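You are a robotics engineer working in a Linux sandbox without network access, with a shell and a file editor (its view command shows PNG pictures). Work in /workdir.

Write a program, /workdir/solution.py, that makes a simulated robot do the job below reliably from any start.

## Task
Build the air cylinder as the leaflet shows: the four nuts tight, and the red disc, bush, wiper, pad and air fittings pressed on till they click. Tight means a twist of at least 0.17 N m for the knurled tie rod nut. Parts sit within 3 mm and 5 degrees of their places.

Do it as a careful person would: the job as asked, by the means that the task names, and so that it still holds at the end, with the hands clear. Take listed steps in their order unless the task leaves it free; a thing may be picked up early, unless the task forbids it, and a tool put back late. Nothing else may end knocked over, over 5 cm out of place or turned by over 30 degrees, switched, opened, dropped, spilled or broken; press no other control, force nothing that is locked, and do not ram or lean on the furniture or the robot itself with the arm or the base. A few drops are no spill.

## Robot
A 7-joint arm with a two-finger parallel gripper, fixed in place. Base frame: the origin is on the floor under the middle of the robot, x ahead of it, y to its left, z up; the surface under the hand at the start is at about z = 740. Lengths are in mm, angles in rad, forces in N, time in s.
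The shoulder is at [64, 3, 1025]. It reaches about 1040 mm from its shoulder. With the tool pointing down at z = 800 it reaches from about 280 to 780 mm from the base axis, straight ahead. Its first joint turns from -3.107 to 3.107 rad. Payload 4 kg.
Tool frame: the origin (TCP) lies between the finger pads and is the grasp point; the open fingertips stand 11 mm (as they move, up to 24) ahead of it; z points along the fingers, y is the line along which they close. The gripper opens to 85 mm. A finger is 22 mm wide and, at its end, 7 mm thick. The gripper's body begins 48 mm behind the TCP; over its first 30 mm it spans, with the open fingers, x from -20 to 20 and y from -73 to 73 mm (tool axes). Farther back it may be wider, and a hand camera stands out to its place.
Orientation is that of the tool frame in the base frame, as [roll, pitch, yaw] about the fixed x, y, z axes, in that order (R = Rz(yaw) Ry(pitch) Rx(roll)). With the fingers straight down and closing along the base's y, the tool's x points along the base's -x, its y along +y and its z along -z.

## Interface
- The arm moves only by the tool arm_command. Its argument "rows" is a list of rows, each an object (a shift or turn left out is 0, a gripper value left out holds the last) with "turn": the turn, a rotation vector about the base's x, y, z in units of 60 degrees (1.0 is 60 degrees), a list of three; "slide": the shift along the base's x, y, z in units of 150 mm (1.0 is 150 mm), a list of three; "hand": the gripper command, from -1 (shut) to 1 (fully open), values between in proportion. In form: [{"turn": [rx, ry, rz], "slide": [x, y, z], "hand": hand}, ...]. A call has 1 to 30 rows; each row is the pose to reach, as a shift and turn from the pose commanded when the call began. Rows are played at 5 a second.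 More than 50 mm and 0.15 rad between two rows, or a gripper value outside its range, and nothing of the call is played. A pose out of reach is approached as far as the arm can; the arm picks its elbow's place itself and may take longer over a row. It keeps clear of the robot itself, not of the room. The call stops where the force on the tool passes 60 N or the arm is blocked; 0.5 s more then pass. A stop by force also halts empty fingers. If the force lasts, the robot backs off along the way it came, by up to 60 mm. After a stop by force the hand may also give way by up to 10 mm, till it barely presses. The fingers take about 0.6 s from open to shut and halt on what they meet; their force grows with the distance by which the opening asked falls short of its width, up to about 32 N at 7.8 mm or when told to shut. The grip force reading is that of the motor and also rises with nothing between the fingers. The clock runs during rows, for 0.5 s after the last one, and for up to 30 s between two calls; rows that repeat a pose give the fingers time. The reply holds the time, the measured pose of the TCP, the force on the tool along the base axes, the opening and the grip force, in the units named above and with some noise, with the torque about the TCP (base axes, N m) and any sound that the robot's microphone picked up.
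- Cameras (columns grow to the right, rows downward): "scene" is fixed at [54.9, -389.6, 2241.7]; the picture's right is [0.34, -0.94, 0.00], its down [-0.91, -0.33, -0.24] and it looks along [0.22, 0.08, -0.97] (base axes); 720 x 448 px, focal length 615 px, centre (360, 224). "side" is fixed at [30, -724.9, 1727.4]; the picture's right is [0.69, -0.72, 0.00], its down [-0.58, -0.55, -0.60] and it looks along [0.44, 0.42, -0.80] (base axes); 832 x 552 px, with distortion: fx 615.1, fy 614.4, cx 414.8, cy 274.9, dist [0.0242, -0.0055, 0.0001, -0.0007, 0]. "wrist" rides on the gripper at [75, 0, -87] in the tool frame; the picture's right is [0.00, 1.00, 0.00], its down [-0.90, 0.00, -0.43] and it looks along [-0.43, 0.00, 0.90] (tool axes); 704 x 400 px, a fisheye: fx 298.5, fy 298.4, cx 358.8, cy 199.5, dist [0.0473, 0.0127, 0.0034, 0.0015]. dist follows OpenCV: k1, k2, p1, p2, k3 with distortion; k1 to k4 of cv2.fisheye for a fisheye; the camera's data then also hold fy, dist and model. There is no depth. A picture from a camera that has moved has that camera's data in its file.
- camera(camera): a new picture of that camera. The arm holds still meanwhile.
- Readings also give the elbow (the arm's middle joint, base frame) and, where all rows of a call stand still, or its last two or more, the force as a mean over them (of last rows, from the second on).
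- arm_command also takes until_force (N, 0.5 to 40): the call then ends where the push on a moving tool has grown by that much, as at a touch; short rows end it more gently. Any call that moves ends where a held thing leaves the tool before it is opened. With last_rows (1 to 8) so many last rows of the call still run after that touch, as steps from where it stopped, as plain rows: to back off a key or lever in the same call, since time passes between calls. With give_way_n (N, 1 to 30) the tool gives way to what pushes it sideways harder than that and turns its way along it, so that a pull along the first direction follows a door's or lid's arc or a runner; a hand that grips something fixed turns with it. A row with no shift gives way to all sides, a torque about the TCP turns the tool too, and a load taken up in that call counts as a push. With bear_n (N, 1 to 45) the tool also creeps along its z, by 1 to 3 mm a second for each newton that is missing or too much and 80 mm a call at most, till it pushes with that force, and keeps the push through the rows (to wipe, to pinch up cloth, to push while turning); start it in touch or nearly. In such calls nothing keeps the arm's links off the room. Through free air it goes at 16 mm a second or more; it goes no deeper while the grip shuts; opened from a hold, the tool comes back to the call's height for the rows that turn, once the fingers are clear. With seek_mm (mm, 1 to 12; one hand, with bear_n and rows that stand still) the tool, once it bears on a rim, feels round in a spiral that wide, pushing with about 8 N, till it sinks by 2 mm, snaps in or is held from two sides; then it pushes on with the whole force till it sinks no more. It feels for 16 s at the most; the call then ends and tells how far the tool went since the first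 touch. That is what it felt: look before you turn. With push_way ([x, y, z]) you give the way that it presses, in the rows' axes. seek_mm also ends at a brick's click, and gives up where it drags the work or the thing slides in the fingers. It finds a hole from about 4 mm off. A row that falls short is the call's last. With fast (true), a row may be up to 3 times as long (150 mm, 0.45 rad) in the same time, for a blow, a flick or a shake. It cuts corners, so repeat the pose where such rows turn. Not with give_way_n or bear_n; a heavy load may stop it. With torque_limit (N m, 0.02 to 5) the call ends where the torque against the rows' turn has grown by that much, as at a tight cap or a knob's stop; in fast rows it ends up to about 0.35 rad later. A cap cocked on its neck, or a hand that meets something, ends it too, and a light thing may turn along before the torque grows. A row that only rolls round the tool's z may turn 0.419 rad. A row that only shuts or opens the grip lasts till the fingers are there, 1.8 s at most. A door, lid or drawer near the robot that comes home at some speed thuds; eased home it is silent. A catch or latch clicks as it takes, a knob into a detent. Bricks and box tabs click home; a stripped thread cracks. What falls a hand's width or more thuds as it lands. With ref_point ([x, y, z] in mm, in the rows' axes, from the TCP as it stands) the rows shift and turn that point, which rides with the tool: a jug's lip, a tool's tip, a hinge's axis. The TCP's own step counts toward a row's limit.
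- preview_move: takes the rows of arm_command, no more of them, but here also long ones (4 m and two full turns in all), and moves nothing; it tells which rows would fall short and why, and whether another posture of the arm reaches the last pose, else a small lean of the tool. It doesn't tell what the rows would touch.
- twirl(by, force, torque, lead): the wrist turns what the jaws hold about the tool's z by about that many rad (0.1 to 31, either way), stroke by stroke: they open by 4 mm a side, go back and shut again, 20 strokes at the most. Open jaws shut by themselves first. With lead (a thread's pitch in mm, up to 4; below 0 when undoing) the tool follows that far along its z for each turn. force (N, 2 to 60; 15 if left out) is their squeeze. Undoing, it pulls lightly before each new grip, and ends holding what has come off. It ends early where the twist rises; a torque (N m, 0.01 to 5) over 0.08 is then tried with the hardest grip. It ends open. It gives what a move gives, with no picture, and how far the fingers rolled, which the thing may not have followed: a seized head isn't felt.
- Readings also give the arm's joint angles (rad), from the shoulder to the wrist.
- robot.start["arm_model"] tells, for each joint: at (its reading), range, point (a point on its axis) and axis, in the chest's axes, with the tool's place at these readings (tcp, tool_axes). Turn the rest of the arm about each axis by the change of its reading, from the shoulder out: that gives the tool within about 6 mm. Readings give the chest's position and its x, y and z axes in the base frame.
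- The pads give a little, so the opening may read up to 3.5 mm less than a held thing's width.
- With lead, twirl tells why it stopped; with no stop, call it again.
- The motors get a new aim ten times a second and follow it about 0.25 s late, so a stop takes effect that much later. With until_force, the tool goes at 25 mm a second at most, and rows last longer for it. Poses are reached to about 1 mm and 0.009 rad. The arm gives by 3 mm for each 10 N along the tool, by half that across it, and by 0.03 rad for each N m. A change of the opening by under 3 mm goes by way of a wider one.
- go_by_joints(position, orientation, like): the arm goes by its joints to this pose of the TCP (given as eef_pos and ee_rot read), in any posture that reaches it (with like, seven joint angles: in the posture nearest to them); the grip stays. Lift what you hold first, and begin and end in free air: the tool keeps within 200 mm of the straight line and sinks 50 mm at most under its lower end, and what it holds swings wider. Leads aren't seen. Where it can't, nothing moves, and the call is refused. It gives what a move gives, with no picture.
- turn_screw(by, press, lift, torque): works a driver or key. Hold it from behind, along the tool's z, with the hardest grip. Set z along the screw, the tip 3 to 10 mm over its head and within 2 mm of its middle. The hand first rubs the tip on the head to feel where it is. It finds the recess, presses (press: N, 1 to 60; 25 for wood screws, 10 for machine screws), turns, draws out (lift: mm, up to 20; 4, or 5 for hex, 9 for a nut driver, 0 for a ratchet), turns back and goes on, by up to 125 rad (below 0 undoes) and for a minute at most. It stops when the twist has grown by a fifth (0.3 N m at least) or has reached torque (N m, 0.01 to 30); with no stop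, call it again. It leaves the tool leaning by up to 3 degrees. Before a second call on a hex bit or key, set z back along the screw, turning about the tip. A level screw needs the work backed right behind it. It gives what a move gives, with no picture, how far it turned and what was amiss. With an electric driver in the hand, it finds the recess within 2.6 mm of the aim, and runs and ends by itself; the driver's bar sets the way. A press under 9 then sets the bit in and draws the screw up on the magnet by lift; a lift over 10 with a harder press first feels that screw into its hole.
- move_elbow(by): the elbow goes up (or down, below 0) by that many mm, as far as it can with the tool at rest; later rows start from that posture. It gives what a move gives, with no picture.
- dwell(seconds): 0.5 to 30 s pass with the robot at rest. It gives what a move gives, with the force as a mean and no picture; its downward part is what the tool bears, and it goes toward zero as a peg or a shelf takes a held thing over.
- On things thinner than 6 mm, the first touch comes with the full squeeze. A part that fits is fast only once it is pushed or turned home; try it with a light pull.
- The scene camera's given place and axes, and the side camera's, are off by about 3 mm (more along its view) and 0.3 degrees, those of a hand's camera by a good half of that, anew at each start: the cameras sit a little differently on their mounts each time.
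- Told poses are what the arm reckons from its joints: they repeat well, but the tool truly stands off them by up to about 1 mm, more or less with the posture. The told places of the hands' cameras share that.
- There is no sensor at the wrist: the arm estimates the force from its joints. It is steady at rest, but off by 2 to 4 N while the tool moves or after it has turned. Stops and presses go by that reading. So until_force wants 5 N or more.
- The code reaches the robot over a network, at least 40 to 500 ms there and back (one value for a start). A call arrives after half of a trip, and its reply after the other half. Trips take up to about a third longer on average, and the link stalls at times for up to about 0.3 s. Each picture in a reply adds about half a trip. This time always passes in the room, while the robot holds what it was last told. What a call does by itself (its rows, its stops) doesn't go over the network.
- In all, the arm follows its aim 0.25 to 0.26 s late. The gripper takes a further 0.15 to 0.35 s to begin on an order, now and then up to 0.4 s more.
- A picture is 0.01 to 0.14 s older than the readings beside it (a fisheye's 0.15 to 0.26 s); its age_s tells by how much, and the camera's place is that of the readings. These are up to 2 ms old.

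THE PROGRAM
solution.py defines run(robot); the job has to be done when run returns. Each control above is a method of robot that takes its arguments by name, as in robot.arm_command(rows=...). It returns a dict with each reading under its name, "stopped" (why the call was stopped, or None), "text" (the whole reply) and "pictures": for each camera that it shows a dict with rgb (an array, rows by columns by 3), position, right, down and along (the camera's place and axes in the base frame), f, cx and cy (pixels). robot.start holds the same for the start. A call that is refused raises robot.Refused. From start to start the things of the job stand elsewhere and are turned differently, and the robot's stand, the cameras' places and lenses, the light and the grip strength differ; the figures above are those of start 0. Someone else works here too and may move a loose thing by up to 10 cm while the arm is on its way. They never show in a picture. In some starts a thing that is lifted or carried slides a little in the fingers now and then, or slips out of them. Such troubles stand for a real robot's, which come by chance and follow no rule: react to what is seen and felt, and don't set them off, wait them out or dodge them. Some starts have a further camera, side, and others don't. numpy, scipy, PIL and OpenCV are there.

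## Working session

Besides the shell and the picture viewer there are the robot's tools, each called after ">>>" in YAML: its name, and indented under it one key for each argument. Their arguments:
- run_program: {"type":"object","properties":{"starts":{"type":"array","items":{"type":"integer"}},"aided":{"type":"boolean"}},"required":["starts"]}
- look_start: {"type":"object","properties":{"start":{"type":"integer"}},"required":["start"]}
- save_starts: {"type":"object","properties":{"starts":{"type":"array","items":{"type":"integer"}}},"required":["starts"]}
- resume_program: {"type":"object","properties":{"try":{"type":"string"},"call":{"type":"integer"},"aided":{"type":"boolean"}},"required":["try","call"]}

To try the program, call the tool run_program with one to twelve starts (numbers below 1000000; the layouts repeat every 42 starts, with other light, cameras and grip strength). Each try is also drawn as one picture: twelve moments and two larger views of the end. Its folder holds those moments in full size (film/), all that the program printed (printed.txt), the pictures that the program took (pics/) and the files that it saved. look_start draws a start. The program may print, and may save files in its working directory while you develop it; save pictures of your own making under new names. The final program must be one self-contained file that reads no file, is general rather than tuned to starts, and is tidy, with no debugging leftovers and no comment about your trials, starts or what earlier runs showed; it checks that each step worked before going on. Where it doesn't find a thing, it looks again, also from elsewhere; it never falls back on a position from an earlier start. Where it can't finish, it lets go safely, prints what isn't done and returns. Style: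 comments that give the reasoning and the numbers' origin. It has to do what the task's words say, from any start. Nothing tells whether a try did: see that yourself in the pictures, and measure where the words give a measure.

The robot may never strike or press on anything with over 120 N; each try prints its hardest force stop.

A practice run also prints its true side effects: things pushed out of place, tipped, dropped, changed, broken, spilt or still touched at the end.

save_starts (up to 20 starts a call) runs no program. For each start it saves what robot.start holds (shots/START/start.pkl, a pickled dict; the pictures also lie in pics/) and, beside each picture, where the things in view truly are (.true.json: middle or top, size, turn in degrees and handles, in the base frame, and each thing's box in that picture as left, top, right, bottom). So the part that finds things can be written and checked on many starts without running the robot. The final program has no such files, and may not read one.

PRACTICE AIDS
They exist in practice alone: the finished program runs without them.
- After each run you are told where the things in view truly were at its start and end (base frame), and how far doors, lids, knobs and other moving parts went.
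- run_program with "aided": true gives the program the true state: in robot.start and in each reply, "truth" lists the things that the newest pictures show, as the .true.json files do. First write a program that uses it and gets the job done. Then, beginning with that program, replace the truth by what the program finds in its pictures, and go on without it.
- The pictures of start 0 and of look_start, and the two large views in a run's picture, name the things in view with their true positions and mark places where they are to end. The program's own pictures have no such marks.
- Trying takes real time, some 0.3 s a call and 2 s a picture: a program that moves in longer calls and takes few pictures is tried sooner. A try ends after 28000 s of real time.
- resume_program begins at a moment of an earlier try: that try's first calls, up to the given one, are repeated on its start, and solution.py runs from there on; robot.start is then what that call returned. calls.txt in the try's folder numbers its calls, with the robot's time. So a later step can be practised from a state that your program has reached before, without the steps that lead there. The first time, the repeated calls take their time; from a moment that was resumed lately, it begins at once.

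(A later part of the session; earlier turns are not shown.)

```bash
cd /workdir/dev; cat src/10_geom.py src/20_view.py src/30_arm.py
```

```text
import cv2
import numpy as np
from scipy import ndimage
from scipy.optimize import least_squares
from scipy.spatial.transform import Rotation

# ---------------------------------------------------------------------------------------------
# Geometry and the hand camera
# ---------------------------------------------------------------------------------------------

UP = np.array([0.0, 0.0, 1.0])
BENCH = 740.0  # height of the work surface, from the robot's description


def vec(*values):
    return np.array(values, float)


def norm(v):
    return np.linalg.norm(v, axis=-1)


def unit(v):
    v = np.asarray(v, float)
    return v / (norm(v)[..., None] + 1e-12)


def wrap(angle):
    return (angle + np.pi) % (2 * np.pi) - np.pi


def level(angle):
    """The horizontal unit vector(s) with this heading."""
    return np.stack([np.cos(angle), np.sin(angle), np.zeros_like(angle, float)], -1)


def heading(v):
    return np.arctan2(v[1], v[0])


def at_height(p, z):
    return vec(p[0], p[1], z)


def rot(rotvec):
    return cv2.Rodrigues(np.asarray(rotvec, float))[0]


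def rotvec_of(matrix):
    return Rotation.from_matrix(matrix).as_rotvec()


def angle_between(a, b):
    return np.arctan2(norm(np.cross(a, b)), np.sum(a * b, -1))


def swing(a, b):
    """The shortest turn from direction a to direction b, as a rotation vector."""
    return unit(np.cross(a, b)) * angle_between(a, b)


def hand_axes(yaw, lean=(0, 0, 0)):
    """Tool axes with the fingers down and the camera toward x, then leant, then turned by yaw."""
    return rot(UP * yaw) @ rot(lean) @ np.diag([1.0, -1.0, -1.0])


def yaw_and_lean(axes):
    lean = swing(-UP, axes[:, 2])
    yaw = heading((rot(-lean) @ axes)[:, 0])
    return yaw, rot(-UP * yaw) @ lean


def sample(image, uv):
    """Bilinear values of an image at pixel positions of any shape."""
    flat = uv.reshape(-1, 2).astype(np.float32)
    count = len(flat)
    grid = np.resize(flat, (count // 1024 + 1, 1024, 2))  # remap wants sides under 32767
    values = cv2.remap(image, grid, None, cv2.INTER_LINEAR, borderMode=cv2.BORDER_REPLICATE)
    return values.reshape((-1,) + image.shape[2:])[:count].reshape(uv.shape[:-1] + image.shape[2:])


class Pose:
    def __init__(self, pos, axes=np.eye(3)):
        self.pos, self.axes = np.asarray(pos, float), axes

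    def out(self, points):
        """From this frame to the outer one."""
        return np.asarray(points, float) @ self.axes.T + self.pos

    def into(self, points):
        return (points - self.pos) @ self.axes

    def __mul__(self, inner):
        return Pose(self.out(inner.pos), self.axes @ inner.axes)

    def inverse(self):
        return Pose(-self.pos @ self.axes, self.axes.T)

    def shifted(self, by):
        return Pose(self.pos + by, self.axes)

    def backed(self, distance):
        return self.shifted(-self.axis * distance)

    def turned(self, turn, about):
        return Pose(about, rot(turn)) * self.shifted(-about)

    def turn_to(self, other):
        return rotvec_of(other.axes @ self.axes.T)

    def toward(self, other, share):
        return Pose(self.pos + (other.pos - self.pos) * share,
                    rot(self.turn_to(other) * share) @ self.axes)

    @property
    def axis(self):
        return self.axes[:, 2]


def standing(pos, axis=UP):
    return Pose(pos, rot(swing(UP, axis)) if axis[2] > -0.999 else np.diag([1.0, -1.0, -1.0]))


class Solid:
    """A box, or a cylinder where only one half width is given, from low to top along its z."""

    def __init__(self, pose, halves, low, top):
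        self.pose = pose * Pose(UP * (low + top) / 2)
        self.half = vec(*halves, (top - low) / 2)
        self.size = norm(self.half)

    def gap(self, points):
        """Distance of points from its surface; below 0 inside."""
        p = abs(self.pose.into(points))
        if len(self.half) == 2:
            p = np.stack([np.hypot(p[..., 0], p[..., 1]), p[..., 2]], -1)
        p -= self.half
        return norm(np.maximum(p, 0)) + np.minimum(p.max(-1), 0)


def gap_to(solids, points):
    """Distance of each point from the nearest solid, up to 99 mm."""
    low, high = points.reshape(-1, 3).min(0), points.reshape(-1, 3).max(0)
    near = [s for s in solids if norm(s.pose.pos - s.pose.pos.clip(low, high)) < s.size + 99]
    return np.min([solid.gap(points) for solid in near] + [np.full(points.shape[:-1], 99.0)], 0)


def tip_ahead(opening):
    """How far the fingertips stand ahead of the TCP. They swing on 57.5 mm links, which gives
    the described 11 mm when open and 24 mm when shut."""
    return np.sqrt(57.5 ** 2 - (opening / 2 - 5.5) ** 2) - 33.2


def finger_prisms(opening):
    """The gripper's pieces as (half width in x, outline in y and z), measured in the hand
    camera's pictures: pad, its backing, inner link, middle joint, outer link; then the palm."""
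    y, z = opening / 2, tip_ahead(opening)
    one_side = [
        (11.0, [(y, z), (y + 7, z), (y + 7, z - 38), (y, z - 38)]),
        (8.0, [(y + 7, z - 9), (y + 13, z - 11), (y + 13, z - 38), (y + 7, z - 38)]),
        (14.0, [(y, z - 38), (y + 13, z - 37), (22, -72), (8, -66)]),
        (8.0, [(y + 10, z - 42), (y + 28, z - 45), (y + 28, z - 62), (y + 4, z - 62)]),
        (14.0, [(y + 20, z - 44), (y + 32, z - 45), (71, -78), (56, -78)])]
    prisms = [(w, np.array(o) * [side, 1]) for w, o in one_side for side in (1, -1)]
    return prisms + [(20.0, vec((-25, -52), (25, -52), (40, -78), (-40, -78)))]


def hand_cloud(opening):
    """Points all over the gripper, the wrist behind it and the camera, in the tool's frame."""
    points = [(x, *yz) for half, outline in finger_prisms(opening) for x in (-half, 0, half)
              for a, b in zip(outline, np.roll(outline, 1, 0))
              for yz in np.linspace(a, b, int(norm(b - a) / 7) + 1, endpoint=False)]
    points += [42 * level(a * np.pi / 6) - UP * z for a in range(12) for z in range(80, 360, 25)]
    points += [(x, y, z) for x in range(40, 101, 15) for y in range(-30, 31, 15)
               for z in (-72, -100, -130)]
    return vec(*points)


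def ramp(x, zero, one):
    return np.clip((x - zero) / (one - zero), 0, 1)


# Where the description puts the hand camera in the tool's frame (axes: right, down, along).
CAMERA = Pose([75, 0, -87], rot([0, -0.445, 0]) @ rot(UP * np.pi / 2))


class View:
    """A picture of the hand camera (a fisheye) with its place, and the colours in it."""

    def __init__(self, picture, tool, opening, mount):
        self.rgb = np.asarray(picture["rgb"], np.float32)
        self.focal = vec(picture["f"], picture["fy"])
        self.centre = vec(picture["cx"], picture["cy"])
        self.lens = np.r_[picture["dist"][::-1], 1.0]
        u, _, vt = np.linalg.svd(np.array([picture[k] for k in ("right", "down", "along")]).T)
        self.told, self.tool = Pose(picture["position"], u @ vt), tool
        carried = tool * CAMERA
        self.offset = np.r_[self.told.pos - carried.pos, rotvec_of(self.told.axes @ carried.axes.T)]
        self.pos, self.axes = carried.pos, carried.axes
        self._hide_gripper(opening)
        self.remount(mount)
        self._colours = {}

    def remount(self, mount):
        """Corrects the told place: by a shift and a turn in the camera's own axes (six numbers),
        and by its mean offset from the place where the tool's reading puts it (six more)."""
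        axes = rot(-mount[9:]) @ self.told.axes
        self.pos = self.told.pos - mount[6:9] + axes @ mount[:3]
        self.axes = axes @ rot(mount[3:6])

    def project(self, points):
        q = (points - self.pos) @ self.axes
        off = np.hypot(q[..., 0], q[..., 1]) + 1e-9
        angle = np.minimum(np.arctan2(off, q[..., 2]), 1.5)
        scale = angle * np.polyval(self.lens, angle * angle) / off
        return q[..., :2] * scale[..., None] * self.focal + self.centre

    def sees(self, uv):
        return sample(self.clear, uv)

    def hide(self, points):
        """Rules out the pixels behind a convex thing."""
        hull = cv2.convexHull(np.round(self.project(points)).astype(np.int32))
        cv2.fillConvexPoly(self.clear, hull, 0)

    def _hide_gripper(self, opening):
        self.clear = np.zeros(self.rgb.shape[:2], np.float32)
        cv2.circle(self.clear[2:-2], tuple(int(c) for c in self.centre), 345, 1, -1)  # bright disc
        for half, outline in finger_prisms(opening):
            self.hide(self.tool.out([(x, y, z) for x in (half, -half) for y, z in outline]))
        no_chinks = cv2.morphologyEx(self.clear, cv2.MORPH_OPEN, np.ones((15, 15), np.uint8))
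        self.clear = cv2.erode(no_chinks, np.ones((7, 7), np.uint8), borderValue=0)

    def colour(self, name):
        """How much (0 to 1) each pixel is of that colour. Light and colour cast vary, so the
        log ratios of red and blue to green, and log brightness, count from the green mat's."""
        if not self._colours:
            r, g, b = cv2.split(np.log(cv2.GaussianBlur(self.rgb, (0, 0), 0.6) + 10))
            tones = np.stack([r - g, b - g, g])
            greenish = (tones[0] < -0.11) & (tones[1] < 0) & (g > 4) & (self.clear > 0)
            mat = np.median(tones[:, greenish], 1) if greenish.sum() > 500 else vec(-.17, -.15, 5)
            self._colours["tones"] = tones - mat[:, None, None].astype(np.float32)
        if name not in self._colours:
            self._colours[name] = COLOURS[name](*self._colours["tones"]).astype(np.float32)
        return self._colours[name]


def greyness(r, b):
    return ramp(r + b, 0.08, 0.2) * ramp(abs(r - b - 0.03), 0.24, 0.14)


def yellowness(warmth, brightness):
    """Yellow pales in bright light, so its edge is put at half of the best lit tint nearby."""
    full = cv2.dilate(warmth * ramp(brightness, -0.8, -0.1), np.ones((7, 7)))
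    return ramp(warmth / np.maximum(full, 0.6), 0.35, 0.65) * ramp(brightness, -1.4, -0.9)


# Typical (red, blue, brightness) against the mat: black (.16, .15, -.7), metal and white (.18,
# .14, .4), blue (-.2, .6), brown (.29, .03, -.5), red (1.2, .1), yellow and brass (.3, -.7),
# green (-.46, -.33). The ramps lie about half way between neighbours.
COLOURS = {
    "mat": lambda r, b, v: ramp(np.hypot(r, b), 0.16, 0.08) * ramp(v, -0.9, -0.6),
    "black": lambda r, b, v: np.maximum(greyness(r, b) * ramp(v, -0.15, -0.45),
                                        ramp(v, -0.5, -0.8) * ramp(abs(r - b), 0.24, 0.14)),
    "light": lambda r, b, v: greyness(r, b) * ramp(v, -0.35, -0.05),
    "grey": lambda r, b, v: greyness(r, b),
    "blue": lambda r, b, v: ramp(b - r, 0.18, 0.5),
    "brown": lambda r, b, v: (ramp(r - b, 0.09, 0.19) * ramp(v, -0.05, -0.3) * ramp(r, 0.6, 0.45)
                              * ramp(b, -0.2, -0.1)),
    "red": lambda r, b, v: ramp(r, 0.4, 0.75) * ramp(b, -0.35, -0.2),
    "yellow": lambda r, b, v: yellowness(r - b, v) * ramp(b, -0.05, -0.2),
    "green": lambda r, b, v: ramp(r, -0.1, -0.3) * ramp(b, -0.05, -0.18),
}


# ---------------------------------------------------------------------------------------------
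# The arm
# ---------------------------------------------------------------------------------------------

class Setback(Exception):
    """A step did not go as meant; the caller may put things right and try again."""


class Defeat(Exception):
    """The job can't be finished."""


class Arm:
    """Moves by poses. `tool` is the measured pose. Rows count from the commanded one, which the
    robot doesn't tell; it is kept here as `aim`, and learnt anew after every stop."""

    def __init__(self, robot):
        self.robot = robot
        self.opening_asked = 85.0
        self.sounds = ""
        self._take(robot.start)
        self._forget_aim()
        model = robot.start["arm_model"]
        points = np.array(model["point"]) + robot.start["chest position"]
        self.shoulder = at_height(points[0], points[1][2])
        self.upper = norm(points[3] - points[1])
        self.fore = norm(points[5] - points[3])
        self.hand = norm(np.array(model["tcp"]) - model["point"][5])
        self.limits = np.array(model["range"])

    def _take(self, reply):
        self.tool = Pose(reply["eef_pos"], Rotation.from_euler("xyz", reply["ee_rot"]).as_matrix())
        self.elbow = np.array(reply["elbow"], float)
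        self.opening = reply["opening"]
        self.stopped = reply["stopped"] or ""
        self.sounds += reply.get("heard") or ""

    def _forget_aim(self):
        self.aim, self.agreed = self.tool, 0

    def _learn_aim(self):
        """Free moves end up to 0.6 mm off at random, so their running mean is the aim's error."""
        self.agreed = 1 if norm(self.tool.pos - self.aim.pos) > 1.6 else min(self.agreed + 1, 6)
        self.aim = self.aim.toward(self.tool, 1 / self.agreed)

    def call(self, control, **arguments):
        try:
            reply = getattr(self.robot, control)(**arguments)
        except self.robot.Refused as refusal:
            raise Setback(f"the robot refused a move: {refusal}")
        if control != "camera":
            self._take(reply)
        return reply

    def wrist(self, pose):
        return pose.out(-UP * self.hand)

    def posture(self, pose, margin=0.12):
        """Joint angles with the elbow straight up, or None where the pose is out of reach."""
        wrist = self.wrist(pose) - self.shoulder
        a, b, d = self.upper, self.fore, norm(wrist)
        if not a - b < d < a + b - 80 * margin:
            return None
        bend = np.arccos((d * d - a * a - b * b) / (2 * a * b))
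        lift = angle_between(wrist, UP) - np.arctan2(b * np.sin(bend), a + b * np.cos(bend))
        forearm = rot(UP * heading(wrist)) @ rot([0, lift + bend, 0])
        m = forearm.T @ pose.axes @ np.diag([-1, -1, 1])
        joints = vec(heading(wrist), lift, 0, bend, -np.arctan2(m[1, 2], m[0, 2]),
                     np.arccos(np.clip(m[2, 2], -1, 1)), -np.arctan2(m[2, 1], -m[2, 0]))
        inside = (joints > self.limits[:, 0] + margin) & (joints < self.limits[:, 1] - margin)
        return joints if inside.all() else None

    def bearing(self, pos):
        return heading(pos - self.shoulder)

    def radius(self, pos):
        return norm((pos - self.shoulder)[..., :2])

    def polar(self, bearing, radius, z):
        return at_height(self.shoulder + radius * level(bearing), z)

    def play(self, poses, opening=None, **options):
        """Sends poses as rows, 30 to a call. False if a call was stopped or fell short."""
        if opening is not None:
            self.opening_asked = float(np.clip(opening, 0, 85))
        for first in range(0, len(poses), 30):
            batch = poses[first:first + 30]
            rows = [{"slide": ((pose.pos - self.aim.pos) / 150).tolist(),
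                     "turn": (self.aim.turn_to(pose) / (np.pi / 3)).tolist(),
                     "hand": self.opening_asked / 42.5 - 1} for pose in batch]
            reply = self.call("arm_command", rows=rows, **options)
            self.aim = batch[-1]
            if self.stopped or "out of reach" in reply["text"] or "bear_n" in options:
                self._forget_aim()
                return False
        return True

    def line(self, end, step=45.0, start=None):
        """Poses along a straight line; a row may be 50 mm and 0.15 rad long at most."""
        start = start or self.aim
        count = int(max(norm(end.pos - start.pos) / step, norm(start.turn_to(end)) / 0.14)) + 1
        return [start.toward(end, (k + 1) / count) for k in range(count)]

    def coordinates(self, pose):
        """Bearing, radius, height, yaw and lean. The yaw lies within half a turn of the outward
        direction, as the last joint's range does, so no way between two crosses its end."""
        yaw, lean = yaw_and_lean(pose.axes)
        outward = self.bearing(self.wrist(pose))
        return vec(self.bearing(pose.pos), self.radius(pose.pos), pose.pos[2],
                   wrap(yaw - outward) + outward, *lean)

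    def arc(self, end):
        """Poses round the robot's axis."""
        a, b = self.coordinates(self.aim), self.coordinates(end)
        d = b - a
        length = norm(vec(d[0] * max(a[1], b[1]), d[1], d[2]))
        count = int(max(length / 42, (abs(d[3]) + norm(d[4:])) / 0.135)) + 1
        return [Pose(self.polar(*c[:3]), hand_axes(c[3], c[4:]))
                for c in np.linspace(a, b, count + 1)[1:]]

    def follow(self, poses, opening=None):
        """Plays a way through free air and rests at its end, so that a picture may follow."""
        if not self.play(poses + poses[-1:], opening):
            raise Setback(f"the arm did not get through ({self.stopped or 'out of reach'})")
        self._learn_aim()

    def move(self, pose, step=45.0, opening=None):
        self.follow(self.line(pose, step), opening)

    def settle(self, pose):
        """The arm ignores errors under 0.6 mm. So a pose is taken anew, a little higher or
        lower each time, until it is hit closely enough sideways."""
        for attempt in range(6):
            if norm((pose.pos - self.tool.pos)[:2]) < 0.35 + 0.03 * attempt:
                break
            self.move(pose.shifted(UP * (2.0, 0.0, 1.5, -0.5)[attempt % 4]))

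    def set_opening(self, opening):
        self.play([self.aim] * 2, opening)

    def touch(self, pose, force=6):
        """Moves toward a pose at 25 mm/s; True if it met something on the way. The force reading
        is off by up to 4 N in motion, so 6 N is the lightest sure touch."""
        met = not self.play(self.line(pose, 5.0), until_force=force)
        if "left the tool" in self.stopped:
            raise Setback("the part slipped out of the fingers")
        return met

    def straighten(self, pose):
        """Goes to a pose by the joints, so that the elbow ends straight up."""
        self.call("go_by_joints", position=pose.pos.tolist(), like=self.posture(pose, 0).tolist(),
                  orientation=Rotation.from_matrix(pose.axes).as_euler("xyz").tolist())
        self._forget_aim()

    def twirl(self, **arguments):
        self.call("twirl", **arguments)
        self._forget_aim()
        self.opening_asked = self.opening
```

```bash
cd /workdir/dev; cat src/45_shapes.py src/50_chart.py src/55_fixture.py
```

```text
# ---------------------------------------------------------------------------------------------
# The parts' shapes, and fitting them to pictures
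# ---------------------------------------------------------------------------------------------

def circle(radius, z, centre=(0, 0)):
    """Points and tangents round a level circle."""
    angles = np.linspace(0, 2 * np.pi, int(16 + 1.3 * radius), endpoint=False)
    return level(angles) * radius + vec(*centre, z), level(angles + np.pi / 2)


def stretch(a, b):
    """Points and tangents along a straight edge, short of its corners."""
    count = int(norm(b - a) / 4) + 1
    return a + np.outer((np.arange(count) + 0.5) / count, b - a), np.tile(unit(b - a), (count, 1))


class Shape:
    """A turned part as it is to be fitted: bands (top, radius, colour of the faces, colour of
    the side) from its foot at z = 0 up. Polished sides mirror the room and have no colour.
    grip is the band that the fingers hold; tips is the height of their ends then."""

    round = True

    def __init__(self, name, bands, bore, grip, tips, count=1):
        self.name, self.bore, self.tips, self.count = name, bore, tips, count
        self.bands = [(low, *band) for low, band in zip([0] + [b[0] for b in bands], bands)]
        self.height = bands[-1][0]
        self.radius = max(band[1] for band in bands)
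        self.grip, self.width = self.bands[grip][:2], 2 * bands[grip][1]
        self.balance = np.average([(low + top) / 2 for low, top, *_ in self.bands], weights=[
            (top - low) * (r * r - bore * bore) for low, top, r, _, _ in self.bands])
        self.flat = self.height < 10
        self.cloud = np.concatenate([circle(radius, z)[0] for low, top, radius, _, _ in self.bands
                                     for z in np.linspace(low, top, int((top - low) / 8) + 2)])

    def edges(self, eye):
        found = [circle(self.bore, z) for z in (0, self.height) if self.bore]
        for low, top, radius, _, _ in self.bands:
            found += [circle(radius, low), circle(radius, top)]
            if norm(eye[:2]) > 1.5 * radius:
                for side in (1, -1):
                    p = radius * level(heading(eye) + side * np.arccos(radius / norm(eye[:2])))
                    found.append(stretch(p + UP * low, p + UP * top))
        return found

    def surfaces(self, eye, rays, shrink):
        """Per surface: the distance along each ray, whether the ray meets it, and its colour."""
        a, b = np.sum(rays[:, :2] ** 2, 1) + 1e-12, rays[:, :2] @ eye[:2]
        bore = self.bore and self.bore + shrink
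        for low, top, radius, face, side in self.bands:
            low, top, radius = low + shrink, top - shrink, radius - shrink
            for z in (low, top):
                t = (z - eye[2]) / (rays[:, 2] + 1e-12)
                r = norm(eye[:2] + rays[:, :2] * t[:, None])
                yield t, (r <= radius) & (r >= bore), face
            for r, sign, colour in ((radius, -1, side), (bore, 1, side if self.flat else "")):
                root = b * b - a * (eye[:2] @ eye[:2] - r * r)
                t = (sign * np.sqrt(np.maximum(root, 0)) - b) / a
                z = eye[2] + t * rays[:, 2]
                yield t, (root > 0) & (z > low) & (z < top), colour

    def cast(self, eye, points, shrink=0.0):
        """Distance and colour ("air" for none) of what is first met toward each point."""
        depth, seen = np.full(len(points), np.inf), np.full(len(points), "air", "U6")
        for t, met, colour in self.surfaces(eye, unit(points - eye), shrink):
            nearer = met & (t > 0) & (t < depth)
            depth[nearer], seen[nearer] = t[nearer], colour
        return depth, seen

    def outline(self, eye):
        """The edges seen from eye: points, the way across each, the colours ahead and behind."""
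        points, along = map(np.concatenate, zip(*self.edges(eye)))
        across = unit(np.cross(along, points - eye))
        keep = self.cast(eye, points, 0.1)[0] > norm(points - eye) - 0.05
        points, across = points[keep], across[keep]
        return (points, across, self.cast(eye, points + 1.2 * across)[1],
                self.cast(eye, points - 1.2 * across)[1])

    def when_lying(self, colours):
        """A polished part on its side mirrors the ceiling in its sides, the mat in its faces."""
        polished = any(not band[4] for band in self.bands)
        return np.where(colours == "", "light", np.where(polished & (colours == "light"), "", colours))

    def lowest(self, axis):
        """Height of the lowest point over the origin when the part's axis points this way."""
        sine = np.hypot(axis[0], axis[1])
        return min(z * axis[2] - radius * sine for low, top, radius, _, _ in self.bands
                   for z in (low, top))

    def resting(self, spot, axis=UP):
        """The pose with this axis in which its middle is over spot and it rests at that height."""
        return standing(at_height(spot - axis * self.height / 2, spot[2] - self.lowest(axis)), axis)

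    def attitudes(self):
        """Its axis in each way that it can rest: upright, on its side, on its head."""
        if self.flat or not self.round:
            return [UP]
        lying = min((vec(np.sin(a), 0, np.cos(a)) for a in np.radians(np.arange(65, 106))),
                    key=lambda axis: self.balance * axis[2] - self.lowest(axis))
        return [UP, lying] + [-UP] * (self.height < 40)

    def solids(self, pose):
        return [Solid(pose, [radius], low, top) for low, top, radius, _, _ in self.bands]


class Cord(Shape):
    """An O-ring: its outline runs at the cord's radius from its middle circle."""

    def outline(self, eye):
        half = self.height / 2
        middle, along = circle(self.radius - half, half)
        across = unit(np.cross(along, middle - eye))
        across = np.r_[across, -across]
        return (np.r_[middle, middle] - half * across, across, np.full(len(across), "black"),
                np.full(len(across), "air"))


class Plate(Shape):
    """A level face with holes, given by its corners; bands may stand on it."""

    round = False

    def __init__(self, corners, holes, face, *arguments):
        super().__init__(*arguments)
        self.corners, self.holes, self.face = np.array(corners, float), holes, face
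        self.cloud = np.concatenate([points for points, _ in self.edges(UP)] + [self.cloud])

    def edges(self, eye):
        corners = [at_height(c, self.face) for c in self.corners]
        return (super().edges(eye) + [circle(r, self.face, (x, y)) for x, y, r in self.holes]
                + [stretch(a, b) for a, b in zip(corners, corners[1:] + corners[:1])])

    def surfaces(self, eye, rays, shrink):
        yield from super().surfaces(eye, rays, shrink)
        t = (self.face - shrink - eye[2]) / (rays[:, 2] + 1e-12)
        x, y = (eye[:2] + rays[:, :2] * t[:, None]).T
        met = np.zeros(len(t), bool)
        for a, b in zip(self.corners, np.roll(self.corners, 1, 0)):
            met ^= ((a[1] > y) != (b[1] > y)) & (x < a[0])  # all edges run along x or y
        for hole_x, hole_y, r in self.holes:
            met &= np.hypot(x - hole_x, y - hole_y) > r
        yield t, met, "light"

    def solids(self, pose):
        return super().solids(pose) + [Solid(pose, (40, 40), 6, self.face),
                                       Solid(pose * Pose([55, 0, 0]), (15, 13), 6, self.face)]


def ring(name, colour, outside, bore, height, chamfer=1):
    bands = [(height - chamfer, outside / 2), (height, outside / 2 - chamfer)]
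    return Shape(name, [(*band, colour, colour) for band in bands], bore / 2, 0, 0.8)


TIE_RODS = [(30, 30), (-30, -30), (30, -30), (-30, 30)]  # crosswise, the order of tightening
PORT = 58.0  # from the cylinder's axis to the port in either lug

SEAL = Cord("barrel seal", [(4, 29, "black", "black")], 25, 0, 0.2)
ROD = Shape("piston rod", [(15, 6, "", ""), (21, 24.5, "light", ""), (33, 13.8, "light", ""),
                           (122, 8, "", ""), (137, 4.8, "light", "")], 0, 3, 97)
BLUE = ring("piston seal", "blue", 49, 29.4, 8)
BROWN = ring("sensor ring", "brown", 46, 29.4, 6)
RED = ring("retaining disc", "red", 49, 17.6, 8, 2)
YELLOW = ring("cushion ring", "yellow", 34, 17.6, 6)
BARREL = Shape("cylinder barrel", [(64, 28, "light", "")], 25, 0, 54)
HEAD = Plate([(-40, -40), (40, -40), (40, -13), (70, -13), (70, 13), (40, 13), (40, 40), (-40, 40)],
             [(x, y, 4.7) for x, y in TIE_RODS] + [(PORT, 0, 5.2), (0, 0, 11)], 24,
             "cylinder head", [(24, 16.7, "", ""), (36, 16.7, "light", "light")], 12, 1, 25.5)
NUT = Shape("tie rod nut", [(9, 8.2, "black", "black"), (22.6, 12, "black", "black")], 0, 1, 14.5, 4)
BUSH = Shape("rod bush", [(16, 10.8, "yellow", "yellow"), (24, 14, "yellow", "yellow")], 9, 1, 17)
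WIPER = ring("rod wiper ring", "green", 27.4, 17.8, 8, 1.5)
PAD = Shape("pressure pad", [(18, 13.5, "black", "black"), (24, 20, "light", "light")], 0, 1, 12)
FITTING = Shape("air fitting", [(9, 4.8, "yellow", "yellow"), (16, 8, "", ""), (25, 7, "", ""),
                                (29, 6.5, "blue", "blue")], 0, 2, 17, 2)


def seen_outline(shape, pose, view):
    """A part's outline in a view, and how far inside each edge its colour begins. Lying, its
    polished sides mirror the ceiling only where they face upward."""
    points, across, *sides = shape.outline(pose.into(view.pos))
    inset = np.zeros(len(points))
    if abs(pose.axis[2]) < 0.5:
        flank = (abs(across[:, 2]) < 0.02) & ((sides[0] == "") != (sides[1] == ""))
        inset = 0.3 * norm(points[:, :2]) * flank
        sides = [shape.when_lying(side) for side in sides]
    return points, across, inset, *sides


def likeness(shape, pose, views, shifts=np.zeros((1, 3)), cluttered=False):
    """For each shift of the pose, how well (up to 1) the part's colours end at its outline.
    Before a cluttered ground, which may have the same colour, a step in brightness will do."""
    total, seen, count = np.zeros(len(shifts)), np.zeros(len(shifts)), 0
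    for view in views:
        points, across, inset, ahead, behind = seen_outline(shape, pose, view)
        step = max(0.8, 1.4 * norm(view.pos - pose.pos) / view.focal[0])  # past the blur
        for colour in (set(ahead) | set(behind)) & set(COLOURS):
            side = (ahead == colour).astype(float) - (behind == colour)
            own = side != 0
            if own.any():
                inside, outside = (
                    view.project(pose.out((points + across * (side * by)[:, None])[own])
                                 + shifts[:, None]) for by in (step + inset, -step))
                clear = view.sees(inside) * view.sees(outside)
                ends = 1 - sample(view.colour(colour), outside)
                if cluttered:
                    contrast = norm(sample(view.rgb, inside) - sample(view.rgb, outside))
                    ends = np.maximum(ends, 0.8 * ramp(contrast, 20, 70))
                total += np.sum(clear * sample(view.colour(colour), inside) * ends, 1)
                seen += clear.sum(1)
                count += own.sum()
    return total / np.maximum(seen, 0.4 * count + 1e-9)


def best_guess(shape, guesses, shifts, views, cluttered=False):
    scores = np.array([likeness(shape, guess, views, shifts, cluttered) for guess in guesses])
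    guess, shift = np.unravel_index(scores.argmax(), scores.shape)
    return guesses[guess].shifted(shifts[shift])


def trace_edges(shape, pose, view, reach):
    """Seeks each edge of the outline within reach pixels. Gives the part's points, where they
    are seen, the direction across the edge (out of the part), and how clear the edge is."""
    points, across, _, ahead, behind = seen_outline(shape, pose, view)
    swap = ~np.isin(behind, list(COLOURS))
    across = np.where(swap[:, None], -across, across)
    inner, outer = np.where(swap, ahead, behind), np.where(swap, behind, ahead)
    uv = view.project(pose.out(points))
    normal = unit(view.project(pose.out(points + 0.1 * across)) - uv)
    steps = np.arange(-reach - 1, reach + 1.01, 0.25)
    line = uv[:, None] + steps[:, None] * normal[:, None]
    slope = norm(ndimage.gaussian_filter1d(sample(view.rgb, line), 2.5, 1, order=1, mode="nearest"))
    liking = np.tile(np.exp(-(steps / reach) ** 2), (len(uv), 1))
    for colour in set(inner) & set(COLOURS):
        own = (inner == colour) & (outer != colour)
        shift = 1.5 * normal[own, None]
        image = view.colour(colour)
        liking[own] *= 0.15 + ramp(sample(image, line[own] - shift)
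                                   - sample(image, line[own] + shift), 0, 0.7)
    peaks = (slope[:, 4:-4] >= slope[:, 3:-5]) & (slope[:, 4:-4] > slope[:, 5:-3])
    merit = (slope * liking)[:, 4:-4] * peaks
    best, rows = merit.argmax(1) + 4, np.arange(len(uv))
    before, peak, after = (slope[rows, best + k] for k in (-1, 0, 1))
    offset = steps[best] + 0.125 * (after - before) / np.maximum(2 * peak - before - after, 1e-6)
    weight = ramp(merit.max(1), 0.3, 2.0) * view.sees(line[:, 0]) * view.sees(line[:, -1])
    weight *= np.where(np.isin(inner, list(COLOURS)) & (inner != outer), 1.0, 0.25)
    keep = weight > 0.05
    return points[keep], (uv + offset[:, None] * normal)[keep], normal[keep], weight[keep]


def refine(shape, pose, views, spread=(20, 20, 20), tilt=1.0, reaches=(4, 2.5, 1.5),
           axes=np.eye(3)):
    """Fits a pose to the edges in the views. spread (mm, along the axes) and tilt (rad) tell how
    far it may be off. Chamfers and blur make outlines a little thinner; that is fitted along."""
    middle = pose.out(UP * shape.height / 2)
    known = vec(*spread, *np.broadcast_to(tilt, 2), 1e-3 if shape.round else 1.0, 0.5)

    def moved(x):
        return pose.turned(pose.axes @ x[3:6], middle).shifted(axes @ x[:3])

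    def misses(x):
        at, found = moved(x), []
        for view, (points, uv, normal, weight) in zip(views, traces):
            miss = np.sum((view.project(at.out(points)) - uv) * normal, 1) + x[6]
            found.append(weight * miss / np.sqrt(0.25 + miss * miss))  # stray edges count little
        return np.concatenate(found + [x / known])

    x = np.zeros(7)
    for reach in reaches:
        traces = [trace_edges(shape, moved(x), view, reach) for view in views]
        x = least_squares(misses, x, x_scale=np.minimum(known, [1, 1, 1, .05, .05, .05, 1]),
                          max_nfev=15).x
    return moved(x)


# ---------------------------------------------------------------------------------------------
# Charts of the bench, and finding things in them
# ---------------------------------------------------------------------------------------------

class Chart:
    """The views laid together into plans of the bench, one per colour and height."""

    RES = 2.0  # mm per cell; the finest thing to be found, the barrel's rim, is 3 mm wide

    def __init__(self, views, frame, half):
        self.views, self.frame = views, frame
        spans = [np.arange(-h, h + 1, self.RES) for h in half]
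        self.points = frame.out(np.stack(np.meshgrid(*spans, [0.0], indexing="ij"), -1)[:, :, 0])
        self._looks, self._plans = {}, {}

    def _look(self, view, z):
        """The cells that a view shows at under 60 degrees, their pixels and their weights."""
        steep = (view.pos[2] - self.frame.pos[2] - z) / norm(self.points + UP * z - view.pos)
        cells = steep > 0.5
        uv = view.project(self.points[cells] + UP * z).astype(np.float32)
        clear = sample(cv2.erode(view.clear, np.ones((13, 13), np.uint8)), uv)
        return cells, uv, (clear * (2 * steep[cells]) ** 14).astype(np.float32)

    def plan(self, colour, z):
        if z not in self._looks:
            self._looks[z] = [self._look(view, z) for view in self.views]
        if (colour, z) not in self._plans:
            total, weights = np.zeros((2,) + self.points.shape[:2], np.float32)
            for view, (cells, uv, weight) in zip(self.views, self._looks[z]):
                total[cells] += weight * sample(view.colour(colour), uv)
                weights[cells] += weight
            self._plans[colour, z] = total / (weights + 0.01)
        return self._plans[colour, z]

    def match(self, pattern, size, z, yaw):
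        """Per cell, how well (up to 1) a pattern fits there. pattern maps points within size of
        its origin to a list of (colour, where it is, where it is not)."""
        span = np.arange(-int(size / self.RES), int(size / self.RES) + 1) * self.RES
        points = np.stack(np.meshgrid(span, span, [0.0], indexing="ij"), -1).reshape(-1, 3)
        layers = pattern(points @ rot(UP * yaw))
        return sum(cv2.filter2D(self.plan(colour, z), -1,
                                (on / on.sum() - off / off.sum()).reshape(len(span), -1),
                                borderType=cv2.BORDER_CONSTANT)
                   for colour, on, off in layers) / len(layers)

    def best(self, pattern, size, z, yaws, where=True):
        """The score and the pose of the best fit of a pattern."""
        found = []
        for yaw in yaws:
            score = self.match(pattern, size, z, yaw) * where
            cell = np.unravel_index(score.argmax(), score.shape)
            found.append((score[cell], Pose(self.points[cell], self.frame.axes @ rot(UP * yaw))))
        return max(found, key=lambda fit: fit[0])


def within(points, half_x, half_y, centre=(0, 0)):
    return (abs(points[..., 0] - centre[0]) < half_x) & (abs(points[..., 1] - centre[1]) < half_y)


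def fixture_pattern(p):
    base = within(p, 40, 40) | within(p, 13, 15, (0, 55))
    plate = within(p, 64, 84)
    return [("black", plate & ~base, within(p, 80, 100) & ~plate), ("light", base, plate & ~base)]


def rail_pattern(p):
    frame = within(p, 12, 123) & ~within(p, 7, 111)
    return [("light", frame, within(p, 19, 135) & ~frame)]


def block_pattern(p):
    return [("light", within(p, 30, 112), within(p, 38, 124) & ~within(p, 30, 112))]


def leaflet_pattern(p):
    """Its lower edge, along y, with the bench's mat before it and past its ends."""
    sheet = within(p, 6, 212, (6, 0))
    return [("mat", within(p, 12, 240) & ~sheet, sheet)]


def part_pattern(shape, pose):
    """How a part at this pose looks from far above."""
    def pattern(p):
        seen = shape.cast(pose.into(UP * 1e4), pose.into(p))[1]
        seen = seen.reshape(int(len(p) ** 0.5), -1)
        if abs(pose.axis[2]) < 0.5:
            seen = shape.when_lying(seen)
        return [(colour, seen == colour, (seen != colour) & (seen != "")
                 & ndimage.binary_dilation(seen == colour, iterations=3))
                for colour in COLOURS if np.sum(seen == colour) > 8]
    return pattern


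def sightings(chart, shape, axis, where):
    """Rough poses at which the chart shows something like the part resting with this axis."""
    pose = shape.resting(np.zeros(3), axis)
    low, top, radius, _, _ = max(shape.bands[::-1], key=lambda band: band[2] * bool(band[3]))
    lying = abs(axis[2]) < 0.5
    z = 24 if shape is HEAD else (pose.out(UP * shape.height / 2)[2] if lying else
                                  max(pose.out(UP * low)[2], pose.out(UP * top)[2]))
    z = min((8, 16, 24, 64), key=lambda h: abs(h - z - 0.1))  # few heights, so plans are shared
    count = 1 if shape.round and not lying else 48 if shape in (HEAD, ROD) else 16
    yaws = np.arange(count) * 2 * np.pi / count
    size = 80 if shape is HEAD else np.hypot(shape.radius, lying * shape.height / 2) + 8
    scores = np.array([chart.match(part_pattern(shape, pose), size, z, yaw) for yaw in yaws])
    score = scores.max(0) * where
    peaks = np.argwhere((score == ndimage.maximum_filter(score, 9)) & (score > 0.2))
    peaks = sorted(map(tuple, peaks), key=lambda cell: -score[cell])
    return [(score[cell], Pose(chart.points[cell], chart.frame.axes
                               @ rot(UP * yaws[scores[(..., *cell)].argmax()])) * pose)
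            for cell in peaks]


# ---------------------------------------------------------------------------------------------
# The fixture, and the hand camera's true place
# ---------------------------------------------------------------------------------------------

# The fixture's frame has its origin on the bench under the cylinder's axis and y toward the base's
# port. Its measures, like those of the parts, were triangulated from close pictures.
SCREWS = vec(*[(x, y, 12.6) for x in (56, -56) for y in (76, -76)])


def find_screw(view, near, reach):
    """Pixel of the bright ring of a screw head (8 mm, with a 3.4 mm socket), or None."""
    res = 0.25
    span = np.arange(-reach - 7, reach + 7.01, res)
    grid = near + np.stack([*np.meshgrid(span, span), np.zeros((len(span),) * 2)], -1)
    r = np.hypot(*np.mgrid[-28:29, -28:29]) * res
    ring = cv2.GaussianBlur(((r > 1.7) & (r < 4)).astype(np.float32), (0, 0), 3)
    match = cv2.matchTemplate(sample(view.rgb, view.project(grid)).mean(2), ring,
                              cv2.TM_CCOEFF_NORMED)
    _, best, _, (col, row) = cv2.minMaxLoc(match)
    labels, _ = ndimage.label(match > best - 0.05)
    row, col = ndimage.center_of_mass((match - best + 0.05) * (labels == labels[row, col]))
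    uv = view.project(near + vec(col * res - reach, row * res - reach, 0))
    return uv if best > 0.82 and view.sees(uv) > 0.5 else None


def calibrate(views, fixture, mount, height_known):
    """Fits the fixture's pose and the camera's mount to the plate's screws in several views."""
    x = np.r_[fixture.pos, rotvec_of(fixture.axes), mount[:6]]
    start = np.r_[fixture.pos, 0, 0, x[5], np.zeros(6)]
    # Spreads of what is known beforehand; the mount's are those of the robot's description.
    spread = vec(20, 20, 0.02 if height_known else 2, 0.002, 0.002, 1, 3, 3, 3, *[0.004] * 3)
    for reach in (10, 3):
        found = []
        for view in views:
            view.remount(np.r_[x[6:], mount[6:]])
            for screw in SCREWS:
                uv = find_screw(view, Pose(x[:3], rot(x[3:6])).out(screw), reach)
                if uv is not None:
                    found.append((view, screw, uv))

        def misses(x):
            for view in views:
                view.remount(np.r_[x[6:], mount[6:]])
            pose = Pose(x[:3], rot(x[3:6]))
            pixels = [(view.project(pose.out(screw)) - uv) / 0.25 for view, screw, uv in found]
            return np.concatenate(pixels + [(x - start) / spread])

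        fit = least_squares(misses, x, loss="soft_l1", x_scale=np.minimum(spread, 1))
        x = fit.x
    good = int((norm(fit.fun[:-12].reshape(-1, 2)) < 3).sum())
    log('calib', x[:3], x[3:6]*1000, x[6:9], x[9:]*1000, good, len(found), fit.fun[:-12].std()/4)  # DEV
    return Pose(x[:3], rot(x[3:6])), np.r_[x[6:], mount[6:]], good
```

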